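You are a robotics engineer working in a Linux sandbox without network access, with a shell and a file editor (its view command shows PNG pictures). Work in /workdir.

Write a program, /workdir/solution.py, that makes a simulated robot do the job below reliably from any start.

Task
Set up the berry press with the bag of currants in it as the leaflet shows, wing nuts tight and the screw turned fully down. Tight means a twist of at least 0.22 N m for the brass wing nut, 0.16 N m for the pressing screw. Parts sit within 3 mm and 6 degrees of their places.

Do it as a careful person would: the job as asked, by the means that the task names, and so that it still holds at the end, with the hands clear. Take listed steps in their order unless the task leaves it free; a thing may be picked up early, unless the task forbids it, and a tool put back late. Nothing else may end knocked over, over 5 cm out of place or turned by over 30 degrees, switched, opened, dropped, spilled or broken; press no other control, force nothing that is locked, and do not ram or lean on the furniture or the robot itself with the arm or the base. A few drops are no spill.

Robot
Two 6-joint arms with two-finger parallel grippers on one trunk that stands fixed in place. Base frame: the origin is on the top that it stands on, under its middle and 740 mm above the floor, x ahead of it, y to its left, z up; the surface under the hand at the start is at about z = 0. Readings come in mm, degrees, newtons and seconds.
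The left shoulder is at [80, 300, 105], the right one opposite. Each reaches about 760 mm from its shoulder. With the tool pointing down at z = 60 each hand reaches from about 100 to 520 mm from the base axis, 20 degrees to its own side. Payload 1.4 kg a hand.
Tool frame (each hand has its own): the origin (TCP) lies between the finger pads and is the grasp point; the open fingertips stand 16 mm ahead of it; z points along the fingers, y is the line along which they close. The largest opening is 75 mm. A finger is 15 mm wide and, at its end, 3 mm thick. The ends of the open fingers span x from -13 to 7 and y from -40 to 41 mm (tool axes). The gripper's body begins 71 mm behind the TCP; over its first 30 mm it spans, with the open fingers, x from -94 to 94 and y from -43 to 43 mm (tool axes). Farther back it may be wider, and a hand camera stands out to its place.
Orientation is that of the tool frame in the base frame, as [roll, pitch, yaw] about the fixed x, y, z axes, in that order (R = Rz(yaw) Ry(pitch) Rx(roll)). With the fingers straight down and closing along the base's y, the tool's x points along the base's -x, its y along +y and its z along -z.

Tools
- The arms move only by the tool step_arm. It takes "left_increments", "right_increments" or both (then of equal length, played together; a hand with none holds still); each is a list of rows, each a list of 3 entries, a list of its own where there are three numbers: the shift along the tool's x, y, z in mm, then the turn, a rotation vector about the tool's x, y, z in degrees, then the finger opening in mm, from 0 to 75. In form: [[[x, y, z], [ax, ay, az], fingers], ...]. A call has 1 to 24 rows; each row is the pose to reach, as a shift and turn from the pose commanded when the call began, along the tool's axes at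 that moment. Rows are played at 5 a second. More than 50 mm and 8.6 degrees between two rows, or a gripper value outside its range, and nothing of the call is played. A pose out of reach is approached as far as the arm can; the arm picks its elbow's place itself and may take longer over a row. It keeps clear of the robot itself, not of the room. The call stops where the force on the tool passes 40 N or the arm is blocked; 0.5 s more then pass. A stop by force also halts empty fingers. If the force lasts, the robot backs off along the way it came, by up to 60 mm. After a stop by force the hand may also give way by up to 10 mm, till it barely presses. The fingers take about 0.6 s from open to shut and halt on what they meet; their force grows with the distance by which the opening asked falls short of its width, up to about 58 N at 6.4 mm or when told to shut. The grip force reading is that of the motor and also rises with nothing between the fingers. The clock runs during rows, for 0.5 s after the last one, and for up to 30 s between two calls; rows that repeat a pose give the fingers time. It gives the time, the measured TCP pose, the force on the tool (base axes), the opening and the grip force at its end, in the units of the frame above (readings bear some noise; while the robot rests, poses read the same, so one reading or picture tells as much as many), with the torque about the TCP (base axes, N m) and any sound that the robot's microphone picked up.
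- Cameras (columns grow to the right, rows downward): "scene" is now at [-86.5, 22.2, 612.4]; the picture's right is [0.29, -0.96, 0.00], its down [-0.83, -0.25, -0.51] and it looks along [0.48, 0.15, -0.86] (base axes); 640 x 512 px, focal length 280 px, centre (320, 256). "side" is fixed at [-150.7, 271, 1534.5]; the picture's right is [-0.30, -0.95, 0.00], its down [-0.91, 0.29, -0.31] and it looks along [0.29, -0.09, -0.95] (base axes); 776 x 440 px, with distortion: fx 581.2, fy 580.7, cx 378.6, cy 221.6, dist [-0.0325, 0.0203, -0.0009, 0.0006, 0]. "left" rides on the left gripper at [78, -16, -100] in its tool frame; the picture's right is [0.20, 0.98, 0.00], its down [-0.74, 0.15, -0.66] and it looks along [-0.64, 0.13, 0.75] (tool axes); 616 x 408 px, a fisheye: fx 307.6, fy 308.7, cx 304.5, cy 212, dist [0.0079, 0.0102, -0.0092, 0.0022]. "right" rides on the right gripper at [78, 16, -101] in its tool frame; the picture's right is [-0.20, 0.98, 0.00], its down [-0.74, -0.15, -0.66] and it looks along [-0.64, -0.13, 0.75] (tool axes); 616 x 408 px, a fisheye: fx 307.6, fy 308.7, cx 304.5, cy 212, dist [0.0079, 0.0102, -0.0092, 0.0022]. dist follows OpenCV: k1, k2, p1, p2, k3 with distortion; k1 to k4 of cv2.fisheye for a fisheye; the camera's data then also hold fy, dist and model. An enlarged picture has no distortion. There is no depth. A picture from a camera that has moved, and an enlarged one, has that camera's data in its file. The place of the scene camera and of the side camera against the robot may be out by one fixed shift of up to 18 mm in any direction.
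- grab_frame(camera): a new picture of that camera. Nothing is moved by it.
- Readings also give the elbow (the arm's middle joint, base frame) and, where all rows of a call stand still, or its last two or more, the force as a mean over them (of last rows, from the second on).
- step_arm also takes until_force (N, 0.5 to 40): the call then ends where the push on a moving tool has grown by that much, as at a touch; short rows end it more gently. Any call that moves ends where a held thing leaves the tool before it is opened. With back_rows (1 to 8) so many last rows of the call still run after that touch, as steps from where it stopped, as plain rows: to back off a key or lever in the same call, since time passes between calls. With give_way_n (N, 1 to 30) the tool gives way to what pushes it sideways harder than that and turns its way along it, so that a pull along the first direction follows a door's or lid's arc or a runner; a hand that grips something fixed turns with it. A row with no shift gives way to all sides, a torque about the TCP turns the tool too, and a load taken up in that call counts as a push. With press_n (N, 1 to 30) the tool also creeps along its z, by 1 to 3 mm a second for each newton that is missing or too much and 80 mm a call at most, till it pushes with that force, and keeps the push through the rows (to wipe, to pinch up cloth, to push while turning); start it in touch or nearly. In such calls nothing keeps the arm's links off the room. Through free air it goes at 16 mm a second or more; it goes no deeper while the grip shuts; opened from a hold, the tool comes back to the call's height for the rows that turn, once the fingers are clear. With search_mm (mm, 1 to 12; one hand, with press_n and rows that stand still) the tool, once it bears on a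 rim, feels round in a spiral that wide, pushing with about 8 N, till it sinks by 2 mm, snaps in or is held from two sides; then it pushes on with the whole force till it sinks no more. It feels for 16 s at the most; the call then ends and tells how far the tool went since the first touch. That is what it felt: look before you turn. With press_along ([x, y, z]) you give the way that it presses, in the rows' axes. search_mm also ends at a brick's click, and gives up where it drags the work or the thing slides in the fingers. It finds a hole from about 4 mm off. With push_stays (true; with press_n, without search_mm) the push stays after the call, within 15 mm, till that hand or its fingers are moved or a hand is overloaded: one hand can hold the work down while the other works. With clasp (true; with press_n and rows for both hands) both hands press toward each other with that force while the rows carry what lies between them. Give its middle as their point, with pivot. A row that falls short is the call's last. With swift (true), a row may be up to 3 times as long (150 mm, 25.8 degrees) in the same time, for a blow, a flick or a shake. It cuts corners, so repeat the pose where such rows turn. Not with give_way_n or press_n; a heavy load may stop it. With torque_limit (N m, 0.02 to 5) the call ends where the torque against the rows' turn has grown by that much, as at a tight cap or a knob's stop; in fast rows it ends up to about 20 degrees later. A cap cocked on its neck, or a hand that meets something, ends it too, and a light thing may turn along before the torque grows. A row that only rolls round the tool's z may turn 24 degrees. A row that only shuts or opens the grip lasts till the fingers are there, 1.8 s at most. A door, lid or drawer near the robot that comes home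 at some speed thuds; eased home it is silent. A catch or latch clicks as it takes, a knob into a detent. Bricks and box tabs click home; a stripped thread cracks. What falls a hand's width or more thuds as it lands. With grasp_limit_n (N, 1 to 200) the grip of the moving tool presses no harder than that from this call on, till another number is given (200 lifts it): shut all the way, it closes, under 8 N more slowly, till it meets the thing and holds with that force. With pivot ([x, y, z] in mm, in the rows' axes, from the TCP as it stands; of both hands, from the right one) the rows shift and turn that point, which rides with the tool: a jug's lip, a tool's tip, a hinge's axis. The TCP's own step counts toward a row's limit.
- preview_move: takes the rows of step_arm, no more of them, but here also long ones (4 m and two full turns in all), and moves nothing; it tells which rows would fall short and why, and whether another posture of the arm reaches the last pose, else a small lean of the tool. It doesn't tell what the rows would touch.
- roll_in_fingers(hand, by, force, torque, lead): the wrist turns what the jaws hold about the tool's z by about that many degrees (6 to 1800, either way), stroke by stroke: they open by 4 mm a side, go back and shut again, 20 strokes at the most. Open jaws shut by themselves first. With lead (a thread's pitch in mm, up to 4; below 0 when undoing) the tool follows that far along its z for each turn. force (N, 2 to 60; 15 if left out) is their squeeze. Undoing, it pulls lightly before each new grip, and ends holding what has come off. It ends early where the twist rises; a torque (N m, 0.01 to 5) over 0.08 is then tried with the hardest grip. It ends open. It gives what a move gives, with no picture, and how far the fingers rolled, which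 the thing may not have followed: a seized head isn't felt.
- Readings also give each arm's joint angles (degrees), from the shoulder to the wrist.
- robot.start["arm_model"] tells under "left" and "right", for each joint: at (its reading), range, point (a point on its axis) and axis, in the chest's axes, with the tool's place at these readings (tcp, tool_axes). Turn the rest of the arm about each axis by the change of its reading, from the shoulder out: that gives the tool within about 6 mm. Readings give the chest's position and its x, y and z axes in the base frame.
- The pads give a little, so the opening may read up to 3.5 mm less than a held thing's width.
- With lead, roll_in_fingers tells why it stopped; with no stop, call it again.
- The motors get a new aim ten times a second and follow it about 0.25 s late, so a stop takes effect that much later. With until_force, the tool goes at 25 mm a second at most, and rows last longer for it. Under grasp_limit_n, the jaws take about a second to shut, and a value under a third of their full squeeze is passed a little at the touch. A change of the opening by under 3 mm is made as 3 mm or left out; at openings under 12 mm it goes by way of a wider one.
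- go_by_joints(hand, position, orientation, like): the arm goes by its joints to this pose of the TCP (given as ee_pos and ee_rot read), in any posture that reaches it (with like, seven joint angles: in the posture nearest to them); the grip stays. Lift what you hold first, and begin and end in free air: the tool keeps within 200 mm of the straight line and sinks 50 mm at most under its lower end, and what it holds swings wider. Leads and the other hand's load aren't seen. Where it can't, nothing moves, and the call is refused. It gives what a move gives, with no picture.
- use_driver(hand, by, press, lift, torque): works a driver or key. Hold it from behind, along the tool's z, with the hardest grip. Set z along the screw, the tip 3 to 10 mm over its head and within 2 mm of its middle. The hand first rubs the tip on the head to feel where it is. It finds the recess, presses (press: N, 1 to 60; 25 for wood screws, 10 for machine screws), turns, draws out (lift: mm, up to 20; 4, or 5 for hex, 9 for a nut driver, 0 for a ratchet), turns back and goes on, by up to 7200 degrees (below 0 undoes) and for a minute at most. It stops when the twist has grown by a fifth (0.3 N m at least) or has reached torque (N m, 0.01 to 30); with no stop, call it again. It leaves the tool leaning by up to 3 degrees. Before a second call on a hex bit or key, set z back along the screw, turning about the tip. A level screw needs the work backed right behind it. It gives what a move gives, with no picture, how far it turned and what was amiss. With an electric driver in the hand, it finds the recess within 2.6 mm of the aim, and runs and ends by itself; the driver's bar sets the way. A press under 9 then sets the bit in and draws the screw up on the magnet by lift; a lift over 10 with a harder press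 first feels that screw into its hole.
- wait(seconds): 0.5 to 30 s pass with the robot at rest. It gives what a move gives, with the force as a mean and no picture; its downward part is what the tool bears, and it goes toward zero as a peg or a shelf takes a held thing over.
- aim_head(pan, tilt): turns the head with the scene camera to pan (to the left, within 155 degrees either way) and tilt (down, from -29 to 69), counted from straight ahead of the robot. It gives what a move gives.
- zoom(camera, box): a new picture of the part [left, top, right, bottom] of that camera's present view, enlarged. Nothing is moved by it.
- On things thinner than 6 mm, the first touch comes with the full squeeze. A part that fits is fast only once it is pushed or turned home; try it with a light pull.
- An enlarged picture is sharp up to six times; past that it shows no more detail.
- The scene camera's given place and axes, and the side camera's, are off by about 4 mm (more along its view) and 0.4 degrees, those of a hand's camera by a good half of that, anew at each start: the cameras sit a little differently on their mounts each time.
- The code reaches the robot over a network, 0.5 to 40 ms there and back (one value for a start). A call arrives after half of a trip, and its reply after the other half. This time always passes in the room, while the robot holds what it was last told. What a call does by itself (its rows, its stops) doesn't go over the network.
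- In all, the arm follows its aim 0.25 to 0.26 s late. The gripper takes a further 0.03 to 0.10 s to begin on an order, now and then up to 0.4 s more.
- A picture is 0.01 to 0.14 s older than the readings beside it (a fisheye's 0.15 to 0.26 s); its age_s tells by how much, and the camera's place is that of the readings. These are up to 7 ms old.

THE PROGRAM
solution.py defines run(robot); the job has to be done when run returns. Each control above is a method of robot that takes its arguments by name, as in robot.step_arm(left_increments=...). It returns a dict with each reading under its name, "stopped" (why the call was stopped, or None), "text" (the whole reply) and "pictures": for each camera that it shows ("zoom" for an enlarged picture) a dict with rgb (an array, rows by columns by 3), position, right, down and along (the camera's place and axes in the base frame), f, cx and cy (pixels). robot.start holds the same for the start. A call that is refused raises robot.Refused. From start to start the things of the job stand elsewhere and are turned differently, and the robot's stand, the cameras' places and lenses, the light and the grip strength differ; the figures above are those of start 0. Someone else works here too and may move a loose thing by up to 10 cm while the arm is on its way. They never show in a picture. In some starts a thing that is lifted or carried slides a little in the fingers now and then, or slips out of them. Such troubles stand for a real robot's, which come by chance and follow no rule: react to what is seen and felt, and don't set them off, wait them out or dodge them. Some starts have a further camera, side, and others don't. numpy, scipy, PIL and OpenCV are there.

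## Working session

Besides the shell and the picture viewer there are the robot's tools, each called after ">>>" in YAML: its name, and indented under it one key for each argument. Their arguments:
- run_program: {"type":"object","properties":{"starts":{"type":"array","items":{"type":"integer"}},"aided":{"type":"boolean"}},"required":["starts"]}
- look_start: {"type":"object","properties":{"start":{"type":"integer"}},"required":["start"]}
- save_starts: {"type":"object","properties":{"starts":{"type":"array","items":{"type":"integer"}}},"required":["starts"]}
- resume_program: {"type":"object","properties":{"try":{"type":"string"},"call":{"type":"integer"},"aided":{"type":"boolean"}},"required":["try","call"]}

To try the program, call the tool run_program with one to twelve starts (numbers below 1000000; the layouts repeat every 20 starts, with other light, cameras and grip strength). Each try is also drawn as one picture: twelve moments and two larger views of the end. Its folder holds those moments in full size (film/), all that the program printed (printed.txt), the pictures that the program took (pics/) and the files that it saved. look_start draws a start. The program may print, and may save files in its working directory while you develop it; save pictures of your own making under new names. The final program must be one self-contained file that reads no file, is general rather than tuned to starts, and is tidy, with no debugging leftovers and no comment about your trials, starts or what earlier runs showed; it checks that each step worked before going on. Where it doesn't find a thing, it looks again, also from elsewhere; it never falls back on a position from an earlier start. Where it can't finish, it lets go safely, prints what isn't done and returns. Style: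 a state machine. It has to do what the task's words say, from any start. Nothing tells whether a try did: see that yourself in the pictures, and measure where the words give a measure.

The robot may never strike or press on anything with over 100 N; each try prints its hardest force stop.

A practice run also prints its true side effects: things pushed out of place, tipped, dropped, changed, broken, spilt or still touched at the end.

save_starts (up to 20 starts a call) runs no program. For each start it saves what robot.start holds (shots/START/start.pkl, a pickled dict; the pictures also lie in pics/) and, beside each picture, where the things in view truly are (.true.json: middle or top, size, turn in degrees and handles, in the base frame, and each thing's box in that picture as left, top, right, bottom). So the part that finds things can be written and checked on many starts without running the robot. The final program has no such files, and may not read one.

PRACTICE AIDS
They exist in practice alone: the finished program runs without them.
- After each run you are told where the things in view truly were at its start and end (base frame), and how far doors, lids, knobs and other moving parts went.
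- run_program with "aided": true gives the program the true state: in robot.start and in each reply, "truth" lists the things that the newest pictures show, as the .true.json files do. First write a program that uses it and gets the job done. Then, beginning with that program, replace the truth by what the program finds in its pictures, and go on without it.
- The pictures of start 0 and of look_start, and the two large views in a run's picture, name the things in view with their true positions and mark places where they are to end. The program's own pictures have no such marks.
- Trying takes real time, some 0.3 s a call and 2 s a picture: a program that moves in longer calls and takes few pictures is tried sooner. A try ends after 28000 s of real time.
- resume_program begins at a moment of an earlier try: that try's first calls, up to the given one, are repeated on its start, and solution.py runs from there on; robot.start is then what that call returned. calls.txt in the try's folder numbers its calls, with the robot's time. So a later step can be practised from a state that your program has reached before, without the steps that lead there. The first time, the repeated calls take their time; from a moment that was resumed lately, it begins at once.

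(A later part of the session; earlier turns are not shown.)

```bash
cd /workdir/dev && cat src/i_job.py
```

```text
# ---------------------------------------------------------------------------------- the job

SLIP = np.array([1.5, 0.2, 1.5, 0.5, 3, 0.5])
SETTLING = np.array([1.5, 1.5, 2, 1, 1, 1])
PLACE_SHIFT, PLACE_TURN, LUG_MISS = 2.4, 4.5, 1.7
STRAY, HINDRANCE = 6, 16
NUT_TWIST, SCREW_TWIST = 0.36, 0.3
MOST_ATTEMPTS, MOST_TROUBLES, MOST_CORRECTIONS = 30, 9, 2
WRISTS = ((0, 0), (40, 70), (-40, 70), (-40, -70), (40, -70))
SET_DOWN = (Stop(25),)
CORRECTION = (Stop(1), Stop(0.8, 0.9, guided=False))


class Job:
    """The state machine. Each state is a method that returns the next one."""

    def __init__(self, robot):
        self.belief = Belief()
        self.rig = Rig(robot, self.belief)
        self.eyes = Eyes(self.rig)
        self.done = {}
        self.attempts, self.troubles, self.corrections = Counter(), Counter(), Counter()
        self.name = self.move = self.way = self.hand = self.turning = self.held_gap = None
        self.banned = []

    @property
    def step(self):
        return next((step for step in STEPS if step.title not in self.done), None)

    @property
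    def kind(self):
        return self.name.split()[0]

    @property
    def title(self):
        return self.step.title if self.step else "end"

    def run(self):
        state = self.begin
        while state:
            if state in (self.plan, self.hunt):
                self.attempts[self.title] += 1
                if self.attempts[self.title] > MOST_ATTEMPTS:
                    state = self.give_up
            try:
                state = state()
            except Trouble as trouble:
                state = self.react(state, trouble)

    def react(self, state, trouble):
        print(f"{self.title}: {trouble}")
        self.troubles[self.title] += 1
        if state == self.finish:
            return self.report
        if state == self.give_up or self.step is None:
            return self.finish
        if self.troubles[self.title] > MOST_TROUBLES:
            return self.give_up
        return self.recover if "press" in self.belief.places else self.survey

    # ---- finding things

    def begin(self):
        for hand in SIDE:
            self.rig.travel(hand, [self.belief.joints[hand] - (0, 30, 0, 0, 0, 0), park_joints(hand)], [ROW_SHIFT] * 2)
        return self.survey

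    def survey(self):
        self.eyes.survey()
        if "press" not in self.belief.places or not self.eyes.glance("press"):
            raise Trouble("the press is not to be seen")
        return self.calibrate

    def calibrate(self):
        """Learn each arm's errors by looking at the press in different postures."""
        for hand, wrist in itertools.product(SIDE, WRISTS):
            if picture := self.look_from(hand, self.belief.middle("press"), 270, wrist):
                self.eyes.measure(picture, "press")
        return self.sweep

    def sweep(self):
        """Make sure with the hands' cameras of what the head has seen poorly, and look for what it has not found."""
        for name in sorted(self.eyes.doubtful & self.belief.places.keys()):
            self.confirm(name, False)
        for hand, (x, y) in itertools.product(reversed(SIDE), SWEEP):
            point = np.array([x, y * SIDE[hand], 0])
            if self.belief.missing and (picture := self.look_from(hand, point, 330)):
                self.eyes.take_stock(picture, point)
                self.eyes.identify_missing([self.eyes.top_view(picture, point, 170)])
        return self.plan

    def hunt(self):
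        """The part is not where it was thought to be. It may have fallen into its place, or gone with the holder."""
        if self.belief.places[self.name].parent == "holder":
            self.name = "holder"
        over_seat = norm((inv(self.step.seat) @ self.belief.relative(self.name, "press"))[:2, 3]) < 40
        self.belief.forget(self.name)
        return self.audit if over_seat and self.seek_seated() else self.search

    def search(self):
        """Look for the missing part: from several sides where it was last seen, then farther and farther off."""
        centre = self.belief.last_seen.get(self.name, self.belief.middle("press")) * (1, 1, 0)
        near, far = hands_near(centre)
        lookouts = [(near, centre, WRISTS[0]), ("scene", centre, None), (near, centre, WRISTS[1]),
                    (near, centre, WRISTS[3]), (far, centre, WRISTS[0])]
        lookouts += sorted([("scene", np.array([x, y, 0]), None) for x, y in TILES]
                           + [(hand, np.array([x, y * SIDE[hand], 0]), WRISTS[0]) for hand in SIDE for x, y in SWEEP],
                           key=lambda lookout: norm(lookout[1] - centre))
        for camera, point, wrist in lookouts:
            if camera == "scene":
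                self.park()
            picture = self.look_from(camera, point, 330, wrist) if wrist else self.rig.close_up(point + (0, 0, 20), 250)
            if picture:
                self.eyes.take_stock(picture, point)
                if self.name in self.belief.places or self.eyes.discover(self.name, picture, point):
                    self.eyes.identify_missing([self.eyes.top_view(picture, point, 180)])
                    if self.confirm(self.name, self.belief.places[self.name].parent == "table" and self.name in PARTS):
                        return self.audit
        self.belief.last_seen[self.name] = centre
        raise Trouble(f"the {self.kind} is not to be seen")

    def confirm(self, name, fallen):
        """Look closely, from two sides, at a thing that seems to be found. Says if it is there; else forgets it."""
        doubt, seen = LEANING if fallen else on_top(2, 3) * (self.belief.places[name].parent == "table"), []
        for hand, wrist in itertools.product(hands_near(self.belief.middle(name)), (WRISTS[2], WRISTS[4], WRISTS[0])):
            if sum(seen) == 2 or len(seen) == 3:
                break
            if picture := self.look_from(hand, self.belief.middle(name), 250, wrist):
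                self.eyes.follow(picture, name, None, doubt / 3 if any(seen) else doubt)
                self.eyes.mistaken(picture, name, fallen)
                seen.append(self.eyes.credit(picture, name, self.eyes.match(picture, name)[0]) > GOOD_MATCH)
        stable = Surroundings(self.belief, name).support(self.belief.pose(name), 8)
        if sum(seen) < np.clip(len(seen), 1, 2) or not stable:
            self.belief.forget(name)
        return name in self.belief.places

    def audit(self):
        """The part is found. See if it is in its place, and if the basket has kept its own."""
        if self.nearly_seated(self.name) and not self.step.travel:
            self.done[self.title] = self.name
        titles = [title for title, name in self.done.items() if name.startswith(("half", "pin"))]
        picture = titles and self.overlook(self.belief.middle("press"))
        for title in titles:
            if not self.watch(picture, self.done[title]) and "front pin" not in self.done:
                self.name = self.done.pop(title)
                return self.hunt
        return self.plan

    def look_from(self, hand, point, distance, wrist=WRISTS[0]):
        """A picture of a point from above, between a hand's open fingers. None if the hand can't get there."""
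        joints = viewpoint(self.belief, hand, point, distance, wrist)
        if joints is None:
            return None
        self.take_hand(hand)
        self.rig.go(hand, joints, above_all=True)
        if self.rig.asked_gap[hand] < WIDE_OPEN:
            self.rig.grip(hand, WIDE_OPEN)
        return self.rig.picture(hand)

    def overlook(self, point):
        """A picture from above of a point of the press."""
        point = (*point[:2], max(point[2] + 20, 120))
        picture = self.look_from(self.hand, point, 230) or self.look_from(other_hand(self.hand), point, 230)
        return picture or self.rig.picture(self.hand)

    def seek_seated(self):
        """Look from above for the part in its place. Says if it is there."""
        picture = self.overlook((self.anchor() @ self.step.seat)[:3, 3])
        self.eyes.measure(picture, "press")
        yaws = np.arange(0, 180, 30) if kind_of(self.name).period == 180 else [0]
        heights = np.arange(PIN_SHAFT // 4 * 4 * (self.kind == "pin"), -self.step.travel - 2, -4)
        offsets = list((shift(z=heights)[:, None] @ turn(Z, yaws)).reshape(-1, 4, 4))
        if self.kind in ("bag", "disc"):
            offsets += [kind_of(self.name).lying(turn(Z, way) @ turn(X, tilt) @ turn(Z, -way))
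                        for way in range(0, 360, 45) for tilt in (9, 18, 27)]
        return self.find_seated(picture, np.array(offsets), FAIR_MATCH)

    def take_hand(self, hand):
        """Work with this hand from now on, the other being out of the way."""
        self.rig.park(other_hand(hand))
        self.hand = hand

    def park(self):
        for hand in SIDE:
            self.rig.park(hand)

    # ---- choosing a move

    def misfit(self, title):
        """The motion, in the press's axes, from a step's nearest seat to where its part is."""
        seats = next(step.seats for step in STEPS if step.title == title)
        pose = self.belief.relative(self.done[title], "press")
        return pose @ inv(seats[abs(wrap(yaw_of(seats) - yaw_of(pose))).argmin()])

    def anchor(self, guided=True):
        """The axes in which the present step's seat is given: the press's, moved along with the guides."""
        pivot = shift(*self.step.seat[:3, 3])
        errors = [untwist(inv(pivot) @ self.misfit(guide) @ pivot) for guide in self.step.guides if guided]
        error = twist(np.mean(errors or [np.zeros(6)], 0) * self.step.shares)
        return self.belief.pose("press") @ pivot @ error @ inv(pivot)

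    def target(self, stop):
        """The pose of the part at a stop of its way."""
        base = self.anchor(stop.guided or self.step.title == "right half") if self.move.final else HERE
        return base @ stop.offset @ self.move.seat

    def nearly_seated(self, name):
        """Whether a part is so near the present step's seat that it only has to be set right."""
        step, pose = self.step, inv(self.step.seat) @ self.belief.relative(name, "press")
        return (name.startswith(step.kind) and -step.travel - 6 < pose[2, 3] < step.way[1].up
                and norm(pose[:2, 3]) < (30 if step.kind == "half" else 9)
                and tilt_of(pose) < (2.5 if step.kind in ("grid", "half") else 15)
                and (step.kind != "half" or abs(yaw_of(pose)) < 45))

    def plan(self):
        self.review()
        step = self.step
        if step is None:
            return self.finish
        names = [name for name in PARTS if name.startswith(step.kind) and name not in self.done.values()]
        known = [name for name in names if name in self.belief.places]
        if not known:
            self.name = "holder" if "holder" in self.belief.missing else names[0]
            return self.search
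        seated = [name for name in known if self.nearly_seated(name)]
        if seated and step.travel:
            self.name = seated[0]
            return self.prepare_nut if step.kind == "nut" else self.prepare_screw
        self.way = CORRECTION if seated else step.way
        seats = self.anchor() @ step.seats
        if seated:
            turned = abs(wrap(yaw_of(seats) - yaw_of(self.belief.pose(seated[0]))))
            seats = seats[turned <= max(turned.min(), 20)]
        offsets = self.anchor() @ np.array([stop.offset for stop in self.way]) @ inv(self.anchor())
        for slack in (0,) if seated else (0, 4, 8)[:3 - self.troubles[step.title] % 3]:
            moves = {name: plan_move(self.belief, name, offsets @ seats[:, None], bool(seated), self.banned, slack)
                     for name in seated or known}
            if any(moves.values()):
                break
        else:
            if seated and self.corrections[step.title]:
                self.done[step.title] = seated[0]
                return self.plan
            self.name = known[self.attempts[step.title] % len(known)]
            return self.shove
        self.name = min(filter(moves.get, moves), key=lambda name: moves[name].cost)
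        self.move = moves[self.name]
        if self.move.final:
            self.move.seat = inv(self.way[-1].offset) @ inv(self.anchor()) @ self.move.seat
        else:
            self.way = SET_DOWN
        place = self.belief.places[self.name]
        place.remainder = place.remainder @ self.move.symmetry
        self.take_hand(self.move.hand)
        return self.approach

    def shove(self):
        """No hand can take the part as it lies. Push it to where there is more room."""
        loose = self.belief.places[self.name].parent == "table"
        found = loose and plan_shove(self.belief, self.name, self.attempts[self.title])
        if not found:
            raise Trouble(f"no hand can take the {self.kind} to its place")
        hand, tools = found
        self.take_hand(hand)
        self.rig.asked_gap[hand] = 0
        self.rig.go(hand, self.belief.joints_for(hand, tools[0]))
        if self.look_at_pick(1):
            self.rig.glide(hand, tools[2], 40)
            self.rig.line(hand, self.rig.readings_for(hand, tools[3:]), 25, until_force=HINDRANCE)
            pushed = (self.belief.pose(hand) - tools[2])[:3, 3] * (1, 1, 0)
            self.rig.line(hand, shift(*-12 * pushed / (norm(pushed) + 1)) @ shift(z=[0, 45]) @ self.rig.read[hand], 40)
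            self.belief.put(self.name, "table", shift(*pushed) @ self.belief.pose(self.name), LEANING)
        return self.hunt

    # ---- picking up

    def grasping(self, distance=0):
        return back_off(self.belief.pose(self.name) @ self.move.grasp.tool, distance, self.move.grasp.rise)

    def look_at_pick(self, doubt=0, picture=None):
        """Measure the part that is about to be taken, and what it stands in. Says if it was seen."""
        picture = picture or self.rig.picture(self.hand)
        parent = self.belief.places[self.name].parent
        if parent != "table":
            seen = self.eyes.measure(picture, parent, on_top(doubt, doubt) * (parent == "holder"))
            return self.eyes.measure(picture, self.name) or (seen and parent == "press")
        return self.eyes.follow(picture, self.name, on_top(doubt, doubt), LEANING)

    def approach(self):
        self.rig.asked_gap[self.hand] = self.move.grasp.opening
        self.rig.go(self.hand, self.belief.joints_for(self.hand, self.grasping(HOVER)))
        picture = self.rig.picture(self.hand)
        if not self.look_at_pick(3, picture):
            return self.hunt
        if self.belief.places[self.name].parent == "table" and self.eyes.mistaken(picture, self.name):
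            raise Trouble(f"the {self.kind} is turned otherwise than it seemed")
        return self.grasp

    def grasp(self):
        hand, grasp = self.hand, self.move.grasp
        self.rig.glide(hand, self.grasping(18), 40)
        if not self.look_at_pick(0.5):
            return self.hunt
< truncated lines 306-393 >
...rs")
        return self.fit

    def set_down(self):
        """Lower the held part on to the table, or as near to it as the hand gets."""
        height = apply(self.belief.pose(self.name), kind_of(self.name).shape.corners)[:, 2].min()
        self.rig.nudge(self.hand, (0, 0, -height), 25, until_force=HINDRANCE)
        self.look(SLIP / 3)
        return self.release

    def fit(self):
        if self.way is not CORRECTION and self.lug_gap() > 2 * LUG_MISS:
            return self.set_aside
        self.held_gap, trail = self.rig.gap[self.hand], []
        for stop in self.way[1:]:
            trail.append(self.rig.read[self.hand])
            if not (self.steer(stop) if stop.tolerance else self.push(stop)):
                self.rig.line(self.hand, [self.rig.read[self.hand], *trail[::-1]], 40)
                raise Trouble(f"the {self.kind} does not go into its place")
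        return self.release

    def release(self):
        hand, grasp = self.hand, self.move.grasp
        self.rig.relax(hand)
        self.rig.grip(hand, grasp.opening)
        self.belief.hand_on(self.name, "press" if self.move.final else "table", self.move.seat, ON_TOP, SETTLING)
        self.rig.glide(hand, back_off(self.belief.pose(hand), HOVER, grasp.rise))
        if self.move.final:
            return self.check
        usual = abs(tilt_of(self.move.seat) - tilt_of(kind_of(self.name).rests[0])) < 5
        return self.plan if usual and self.look_at_pick() else self.hunt

    # ---- checking

    def astray(self, step, name):
        """How far a part is from its place, as a share of what is put up with."""
        kind = kind_of(name)
        pose = inv(shift(z=-step.travel) @ step.seat) @ self.belief.relative(name, "press")
        turned = wrap(yaw_of(pose), kind.period) if kind.period and not step.travel else 0
        middle = kind.shape.centre * (1 if step.kind == "half" else (0, 0, 1))
        shifted = (apply(pose, [middle])[0] - middle) * (1, 1, 0.7)
        return max(norm(shifted) / PLACE_SHIFT, np.hypot(turned, tilt_of(pose)) / PLACE_TURN)

    def lugs(self):
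        """For both halves, how far the lugs that still have to be pinned are from their places."""
        sides = (1,) if "front pin" in self.done else (1, -1)
        lugs = np.array([(side * LUG_SPACING, 0, HALF_SEAT + TOP_LUG) for side in sides])
        return np.array([apply(self.misfit(title), lugs) - lugs for title in BASKET])[..., :2]

    def lug_gap(self):
        return norm(np.subtract(*self.lugs())).max() if self.step and self.step.kind == "pin" else 0

    def review(self):
        """Take up again a step whose part is not quite in its place, while it can still be got at."""
        count = len(self.done)
        if any(step.title not in self.done for step in STEPS[:count]):
            return
        last = STEPS[count - 1]
        steps = [step for step in STEPS[:count]
                 if step is last or step.kind == "pin" or step.kind == "half" and last.title == "back pin"]
        faults = [step.title for step in steps if not step.travel and self.astray(step, self.done[step.title]) > 1]
        if self.lug_gap() > LUG_MISS:
            faults = [BASKET[k] for k in np.argsort(-norm(self.lugs()).max(1))] + faults
        for title in faults:
            if self.corrections[title] < MOST_CORRECTIONS:
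                self.corrections[title] += 1
                del self.done[title]
                return

    def inspect(self, picture):
        """Measure the press, the basket and the present part. Says if that was seen."""
        self.eyes.measure(picture, "press")
        for name in self.done.values():
            if name.startswith(("half", "pin")):
                self.watch(picture, name)
        return self.eyes.follow(picture, self.name, None, (2, 2, 8, 3, 3, 3))

    def check(self):
        """See that the part has come to rest in its place, and that those before it have kept theirs."""
        seen = self.inspect(self.rig.picture(self.hand))
        if self.kind == "pin":
            seen = self.inspect(self.overlook(self.belief.middle("press"))) or seen
        if not seen:
            return self.hunt
        if not self.step.travel:
            self.done[self.title] = self.name
        return self.plan

    # ---- turning the nuts

    def height_left(self):
        return self.belief.relative(self.name, "press")[2, 3] - self.step.seat[2, 3] + self.step.travel

    def turned(self, degrees, pitch, doubt):
        """Note that the threaded part has been turned clockwise."""
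        place = self.belief.places[self.name]
        place.remainder = place.remainder @ shift(z=-pitch * degrees / 360) @ turn(Z, -degrees)
        self.belief.loosen(self.name, (0.03, 0.03, 0.05 + pitch / 20, 0.05, 0.05, doubt))

    def find_seated(self, picture, offsets, least=GOOD_MATCH):
        """Look for the part in its place, at these offsets from its seat. Says if it is there."""
        poses = inv(self.belief.pose("press")) @ self.anchor() @ self.step.seat @ offsets
        sigmas = (0.5, 0.5, 1.5, 0.8, 0.8) if self.step.travel else (2.5, 2.5, 2, 3, 3)
        turning = 12 if kind_of(self.name).period else 0
        return self.eyes.choose(picture, self.name, "press", poses, (*sigmas, turning), least)

    def look_at_thread(self, afresh=False):
        picture = self.rig.picture(self.hand)
        self.eyes.measure(picture, "press")
        if afresh or not self.eyes.follow(picture, self.name, None, (0.5, 0.5, 2, 0.5, 0.5, 25)):
            yaws = yaw_of(self.belief.relative(self.name, "press")) + np.arange(0, 180, 30)
            if not self.find_seated(picture, shift(z=self.height_left() - self.step.travel) @ turn(Z, yaws)):
                raise Trouble(f"the {self.kind} is not to be seen on its thread")

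    def around(self, bearings, up=0):
        """The readings for the turning tool at bearings about the threaded part."""
        centre = shift(*self.belief.pose(self.name)[:3, 3])
        return self.rig.readings_for(self.hand, self.turning.tools(centre @ shift(z=up), bearings))

    def bearing(self):
        return self.turning.bearing(self.belief.pose(self.name), self.belief.pose(self.hand))

    def resistance(self):
        """The torque about the threaded part's axis that the tool meets in turning clockwise."""
        lever = (self.belief.pose(self.hand)[:3, 3] - self.belief.pose(self.name)[:3, 3]) / 1000
        return self.rig.reply[self.hand + "_moment"][2] + np.cross(lever, self.rig.force(self.hand))[2]

    def enter(self, bearing, gap):
        """Bring the turning tool down beside the threaded part."""
        self.take_hand(self.turning.hand)
        self.rig.grip(self.hand, gap, grasp_limit_n=10)
        self.rig.go(self.hand, solve(shoulder(self.hand), self.around(bearing, ENTRY_HEIGHT)))
        self.look_at_thread(afresh=True)
        self.rig.line(self.hand, self.around(bearing), 40)
        self.rig.settle(self.hand)
        self.look_at_thread()

    def leave(self):
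        """Let go of the threaded part, and count it as done if it is down."""
        self.rig.nudge(self.hand, (0, 0, ENTRY_HEIGHT), 40)
        self.look_at_thread()
        if self.height_left() > 2.5:
            raise Trouble(f"the {self.kind} is stuck {self.height_left():.0f} mm above its seat")
        if self.kind == "screw":
            self.inspect(self.overlook(self.belief.middle("press")))
        self.done[self.title] = self.name
        return self.plan

    def prepare_nut(self):
        self.turning = plan_strokes(self.belief, self.name, self.height_left())
        self.enter(self.turning.entry, NUT_OPENING)
        return self.wind

    def swing(self, end, stride, sink=0, **options):
        start = self.bearing()
        shares = np.r_[np.linspace(0, 1, int(abs(end - start) / stride) + 2)[1:], 1]
        return self.rig.play(self.hand, self.around(start + shares * (end - start), -sink * shares), **options)

    def wind(self):
        """One stroke: take the nut by its hub or across its wings, and swing round it."""
        hand, turning = self.hand, self.turning
        if len(turning.drags) > MOST_STROKES:
            raise Trouble("the nut turns without getting tight")
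        bearings = np.arange(turning.first, turning.last, -2)
        skews = abs(wrap(bearings - yaw_of(self.belief.pose(self.name)), 180))
        start = bearings[np.argmax((skews < 18) | (skews > 82))]
        self.swing(start, 7.5)
        self.rig.settle(hand)
        self.rig.grip(hand, 0, grasp_limit_n=60)
        start, stride = self.bearing(), 2.5 if self.height_left() < 1.3 else 7.5
        stopped = self.swing(turning.last, stride, NUT_PITCH * (start - turning.last) / 360, torque_limit=0.2)
        tight = stopped and self.height_left() < 3 and self.tighten_nut()
        if not stopped:
            turning.drags.append(self.resistance())
        self.turned(start - self.bearing(), NUT_PITCH, 5)
        self.rig.grip(hand, NUT_OPENING)
        if tight:
            self.swing(turning.entry, 7.5)
            return self.leave
        turning.drags += [0.1] * bool(stopped)
        self.look_at_thread()
        return self.wind

    def tighten_nut(self):
        """Twist on in small steps till the nut is tight. Says if it is."""
        needed = NUT_TWIST + self.turning.drag
        pivot = shift(*self.belief.pose(self.name)[:3, 3] - self.rig.offset(self.hand))
        for _ in range(14):
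            if self.resistance() > needed or self.bearing() < self.turning.last - 3:
                break
            if self.rig.line(self.hand, pivot @ turn(Z, -1.5) @ inv(pivot) @ self.rig.aim[self.hand], 20):
                break
        tight = self.resistance() > needed
        self.rig.line(self.hand, self.rig.read[self.hand], 20)
        return tight

    # ---- turning the screw

    def bar(self):
        """The bearing of that end of the screw's bar which is pushed away from the robot."""
        return self.turning.entry + wrap(yaw_of(self.belief.pose(self.name)) - self.turning.entry, 180)

    def prepare_screw(self):
        self.turning = plan_stirring(self.belief, self.name, self.height_left())
        self.enter(self.bar() + 55, 0)
        return self.stir

    def follow_bar(self):
        """Note how far the fingers have pushed the bar on."""
        ahead = wrap(yaw_of(self.belief.pose(self.name)) - self.bearing() + BAR_LEAD - 30, 180) + 30
        self.turned(max(ahead, 0), SCREW_PITCH, 4)

    def stir(self):
        """Push the screw's bar round with the shut fingers, till it holds them back."""
        turning, bearing = self.turning, self.bearing()
        for _ in range(3):
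            if len(turning.drags) > MOST_STIRS:
                raise Trouble("the screw turns without getting tight")
            angles = np.linspace(0, 40 if self.height_left() < 2.5 else 60, 4)[1:]
            stopped = self.rig.play(self.hand, self.around(bearing - angles, -SCREW_PITCH * angles / 360))
            bearing -= angles[-1]
            self.follow_bar()
            if stopped or wrap(self.bearing() - bearing) > 28:
                return self.tighten_screw
            turning.drags.append(self.resistance())
        self.look_at_thread()
        return self.stir

    def tighten_screw(self):
        """Push the bar on, away from the robot, where the fingers can't ride up on it, till the screw is tight."""
        hand = self.hand
        self.rig.line(hand, self.around(self.bearing() + 25), 40)
        self.look_at_thread()
        if abs(wrap(self.bar() + 45 - self.bearing())) > 90:
            self.rig.nudge(hand, (0, 0, ENTRY_HEIGHT), 40)
            self.enter(self.bar() + 45, 0)
        start, needed = self.bar(), SCREW_TWIST + self.turning.drag
        self.rig.line(hand, self.around(start + np.array([BAR_LEAD, 5])), 30)
        for _ in range(14):
            tangent = -turn(Z, self.bearing() - BAR_LEAD)[:3, 1]
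            if self.resistance() > needed or wrap(start - self.bearing()) > 15 or self.rig.nudge(hand, 3.5 * tangent):
                break
        tight = self.resistance() > needed
        self.follow_bar()
        self.rig.line(hand, self.around(self.bearing() + 25), 40)
        if tight:
            return self.leave
        self.turning.drags += [self.turning.drag] * 5
        self.look_at_thread()
        return self.stir

    # ---- when something has gone wrong, and at the end

    def recover(self):
        hand = self.hand
        if hand and self.belief.held_by(hand):
            if not self.gripping():
                self.rig.pause(1)
                return self.hunt
            if not self.look(SLIP):
                grasp = self.move.grasp
                self.belief.put(self.name, hand, inv(grasp.tool), 2 * SLIP, inv(grasp.tool) @ grasp.frame)
                self.look(SLIP)
            if self.way is CORRECTION:
                return self.release
            self.rig.nudge(hand, (0, 0, 15))
            firm = self.move.final and self.move.grasp.rise and abs(self.rig.gap[hand] - self.move.grasp.width) < 5
            return self.carry if firm and self.troubles[self.title] % 3 else self.set_aside
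        if hand and not self.rig.parked(hand):
            self.rig.relax(hand)
            self.rig.grip(hand, min(self.rig.gap[hand] + 20, WIDE_OPEN))
            self.rig.nudge(hand, (0, 0, 15))
        if self.name in self.belief.places and self.name not in self.done.values():
            if self.move:
                self.banned.append((self.move.hand, self.move.grasp))
            self.park()
            if self.troubles[self.title] % 2 == 0 or not self.eyes.glance(self.name, on_top(3, 10)):
                return self.hunt
        return self.plan

    def set_aside(self):
        """Put the held part down on the table, to take it afresh."""
        grasp = self.move.grasp
        self.banned.append((self.hand, grasp))
        frame = self.belief.relative(self.hand, self.name) @ inv(grasp.tool) @ grasp.frame
        move = plan_rest(self.belief, self.name, self.hand, replace(grasp, frame=frame))
        if move:
            self.move, self.way = replace(move, grasp=grasp), SET_DOWN
        return self.carry

    def give_up(self):
        if self.hand and self.belief.held_by(self.hand) and self.gripping():
            self.set_aside()
            if self.carry() == self.set_down:
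                self.set_down()
                self.release()
        return self.finish

    def finish(self):
        for hand in SIDE:
            if self.belief.held_by(hand):
                self.rig.grip(hand, WIDE_OPEN)
                del self.belief.places[self.belief.held_by(hand)]
        self.park()
        return self.report

    def report(self):
        undone = [step.title for step in STEPS
                  if step.title not in self.done or self.astray(step, self.done[step.title]) > 3 / PLACE_SHIFT]
        print("Not done: " + ", ".join(undone) if undone else "The press is set up.")


def run(robot):
    Job(robot).run()
```

```bash
cd /workdir/dev && sed -n 300,396p src/i_job.py; tail -3 ../runs/041_start77/log.txt
```

```text
    def grasp(self):
        hand, grasp = self.hand, self.move.grasp
        self.rig.glide(hand, self.grasping(18), 40)
        if not self.look_at_pick(0.5):
            return self.hunt
        for _ in range(4):
            self.rig.glide(hand, self.grasping(), 30)
            self.look_at_pick()
            miss = norm(self.grasping()[:3, 3] - self.belief.pose(hand)[:3, 3])
            if miss < 1.5 or norm(self.rig.force(hand)) > HINDRANCE:
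                break
        if miss > STRAY:
            raise Trouble(f"the {hand} hand does not get to the {self.kind}")
        gap = self.rig.grip(hand, 0, 3, grasp_limit_n=kind_of(self.name).squeeze)
        if not (self.gripping() if grasp.rough else grasp.width - 4.5 < gap < grasp.width + 3.5):
            raise Trouble(f"the fingers shut to {gap:.0f} mm, not on the {self.kind}")
        self.belief.hand_on(self.name, hand, inv(grasp.tool), (1, 0, 1, 0, 1, grasp.round), (0.5, 0.3, 0.5, 1, 1, 1),
                            inv(grasp.tool) @ grasp.frame)
        if self.way is CORRECTION:
            self.look(SLIP)
            return self.fit
        self.rig.nudge(hand, (0, 0, self.move.lift), 50)
        self.look(SLIP)
        return self.carry

    # ---- putting down

    def gripping(self):
        return self.rig.gap[self.hand] > min(self.move.grasp.width - 4, 5)

    def watch(self, picture, name):
        """Measure a part that has been put in its place. The basket is light, and a touch may swing it."""
        most = on_top(4, 4) if name.startswith(("half", "pin")) else on_top(1, 1)
        return self.eyes.follow(picture, name, on_top(0.3, 0.2), most)

    def look(self, doubt):
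        """Measure the held part in the fingers, and what it goes to."""
        if not self.gripping():
            raise Trouble(f"the {self.kind} has slipped out of the fingers")
        picture = self.rig.picture(self.hand)
        if self.move.final and norm(self.belief.relative(self.name, "press")[:2, 3]) < 130:
            self.eyes.measure(picture, "press")
            for guide in self.step.guides:
                self.watch(picture, self.done[guide])
        return self.eyes.follow(picture, self.name, doubt, 4 * SLIP)

    def placing(self, stop, deeper=0):
        return shift(z=-deeper) @ self.target(stop) @ self.belief.relative(self.hand, self.name)

    def miss(self, stop):
        """How far the foot of the part is from a stop: sideways, and its highest point upward."""
        kind = kind_of(self.name)
        foot = kind.shape.corners[kind.shape.corners[:, 2] < 1]
        misses = apply(self.belief.pose(self.name), foot) - apply(self.target(stop), foot)
        return norm(misses[:, :2]).max() if kind.period else norm(misses[:, :2].mean(0)), misses[:, 2].mean()

    def hindered(self):
        """Whether the held part has run into something, which pushes on the tool or prises the fingers apart."""
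        return norm(self.rig.force(self.hand)) > HINDRANCE or self.rig.gap[self.hand] > self.held_gap + 1.5

    def steer(self, stop):
        """Bring the held part to a stop, looking and correcting. Says if it got there."""
        for attempt in range(10):
            self.rig.glide(self.hand, self.placing(stop), 30, stop.hop)
            if not self.look(SLIP / 4):
                return False
            sideways, upward = self.miss(stop)
            if max(sideways, abs(upward) / 2) < stop.tolerance * (1 + 0.08 * attempt):
                return True
            if self.hindered() or attempt and sideways > 1.5 * STRAY:
                break
        return stop is self.way[-1] and sideways < STRAY and upward < 2.5

    def push(self, stop):
        """Lower the held part to a stop, along whatever guides it. Says if it got there."""
        for deeper in (0, 2.5, 5):
            if self.miss(stop)[1] > min(deeper, 2.5):
                aim = self.rig.readings_for(self.hand, self.placing(stop, stop.beyond + deeper))
                self.rig.line(self.hand, aim, stop.speed, until_force=stop.force)
                self.look(SLIP / 3)
        if self.miss(stop)[1] > 2.5 and self.troubles[self.title] % 2:
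            self.rig.feel(self.hand)
            self.look(SLIP)
        sideways, upward = self.miss(stop)
        return sideways < STRAY and upward <= 2.5

    def carry(self):
        self.rig.go(self.hand, self.belief.joints_for(self.hand, self.placing(self.way[0])))
        seen = self.look(SLIP)
        if not self.move.final:
            return self.set_down
        if not seen:
            raise Trouble(f"the {self.kind} is not to be seen in the fingers")
        return self.fit

    def set_down(self):
[930 1237] == finish | END screw  wall 1635
[931 1243]   > step_arm l 22r 225.6 631.7 -159.9 | -54.2 -29.2 -86.4 g75  @ -214.0 689.5 179.6 F 1.2 -1.2 0.1 M 0.02 -0.02 0.04 gap 75.0 0.1  
[931 1243] FINAL {'grid': '1.0 -0.0 28.9 0.5 -0.6 179.3', 'right half': '0.2 1.0 35.7 0.0 -0.3 -88.9', 'left half': '-0.4 1.6 36.1 -0.2 -0.5 91.8', 'back pin': '68.9 3.8 53.2 0.3 1.7 1.9', 'front pin': '-73.5 1.6 52.9 1.0 0.8 -0.2', 'bag': '-0.1 0.4 44.9 0.2 0.2 -14.5', 'disc': '-0.6 1.5 99.1 -0.0 -1.6 -9.5', 'yoke': '0.1 0.0 144.1 3.7 -0.5 -179.9', 'left nut': '0.0 100.0 158.3 -1.0 0.2 173.5', 'right nut': '0.2 -99.6 158.1 0.4 -0.1 -147.2', 'screw': '0.3 -0.4 125.5 -0.1 -0.2 124.3'}
```

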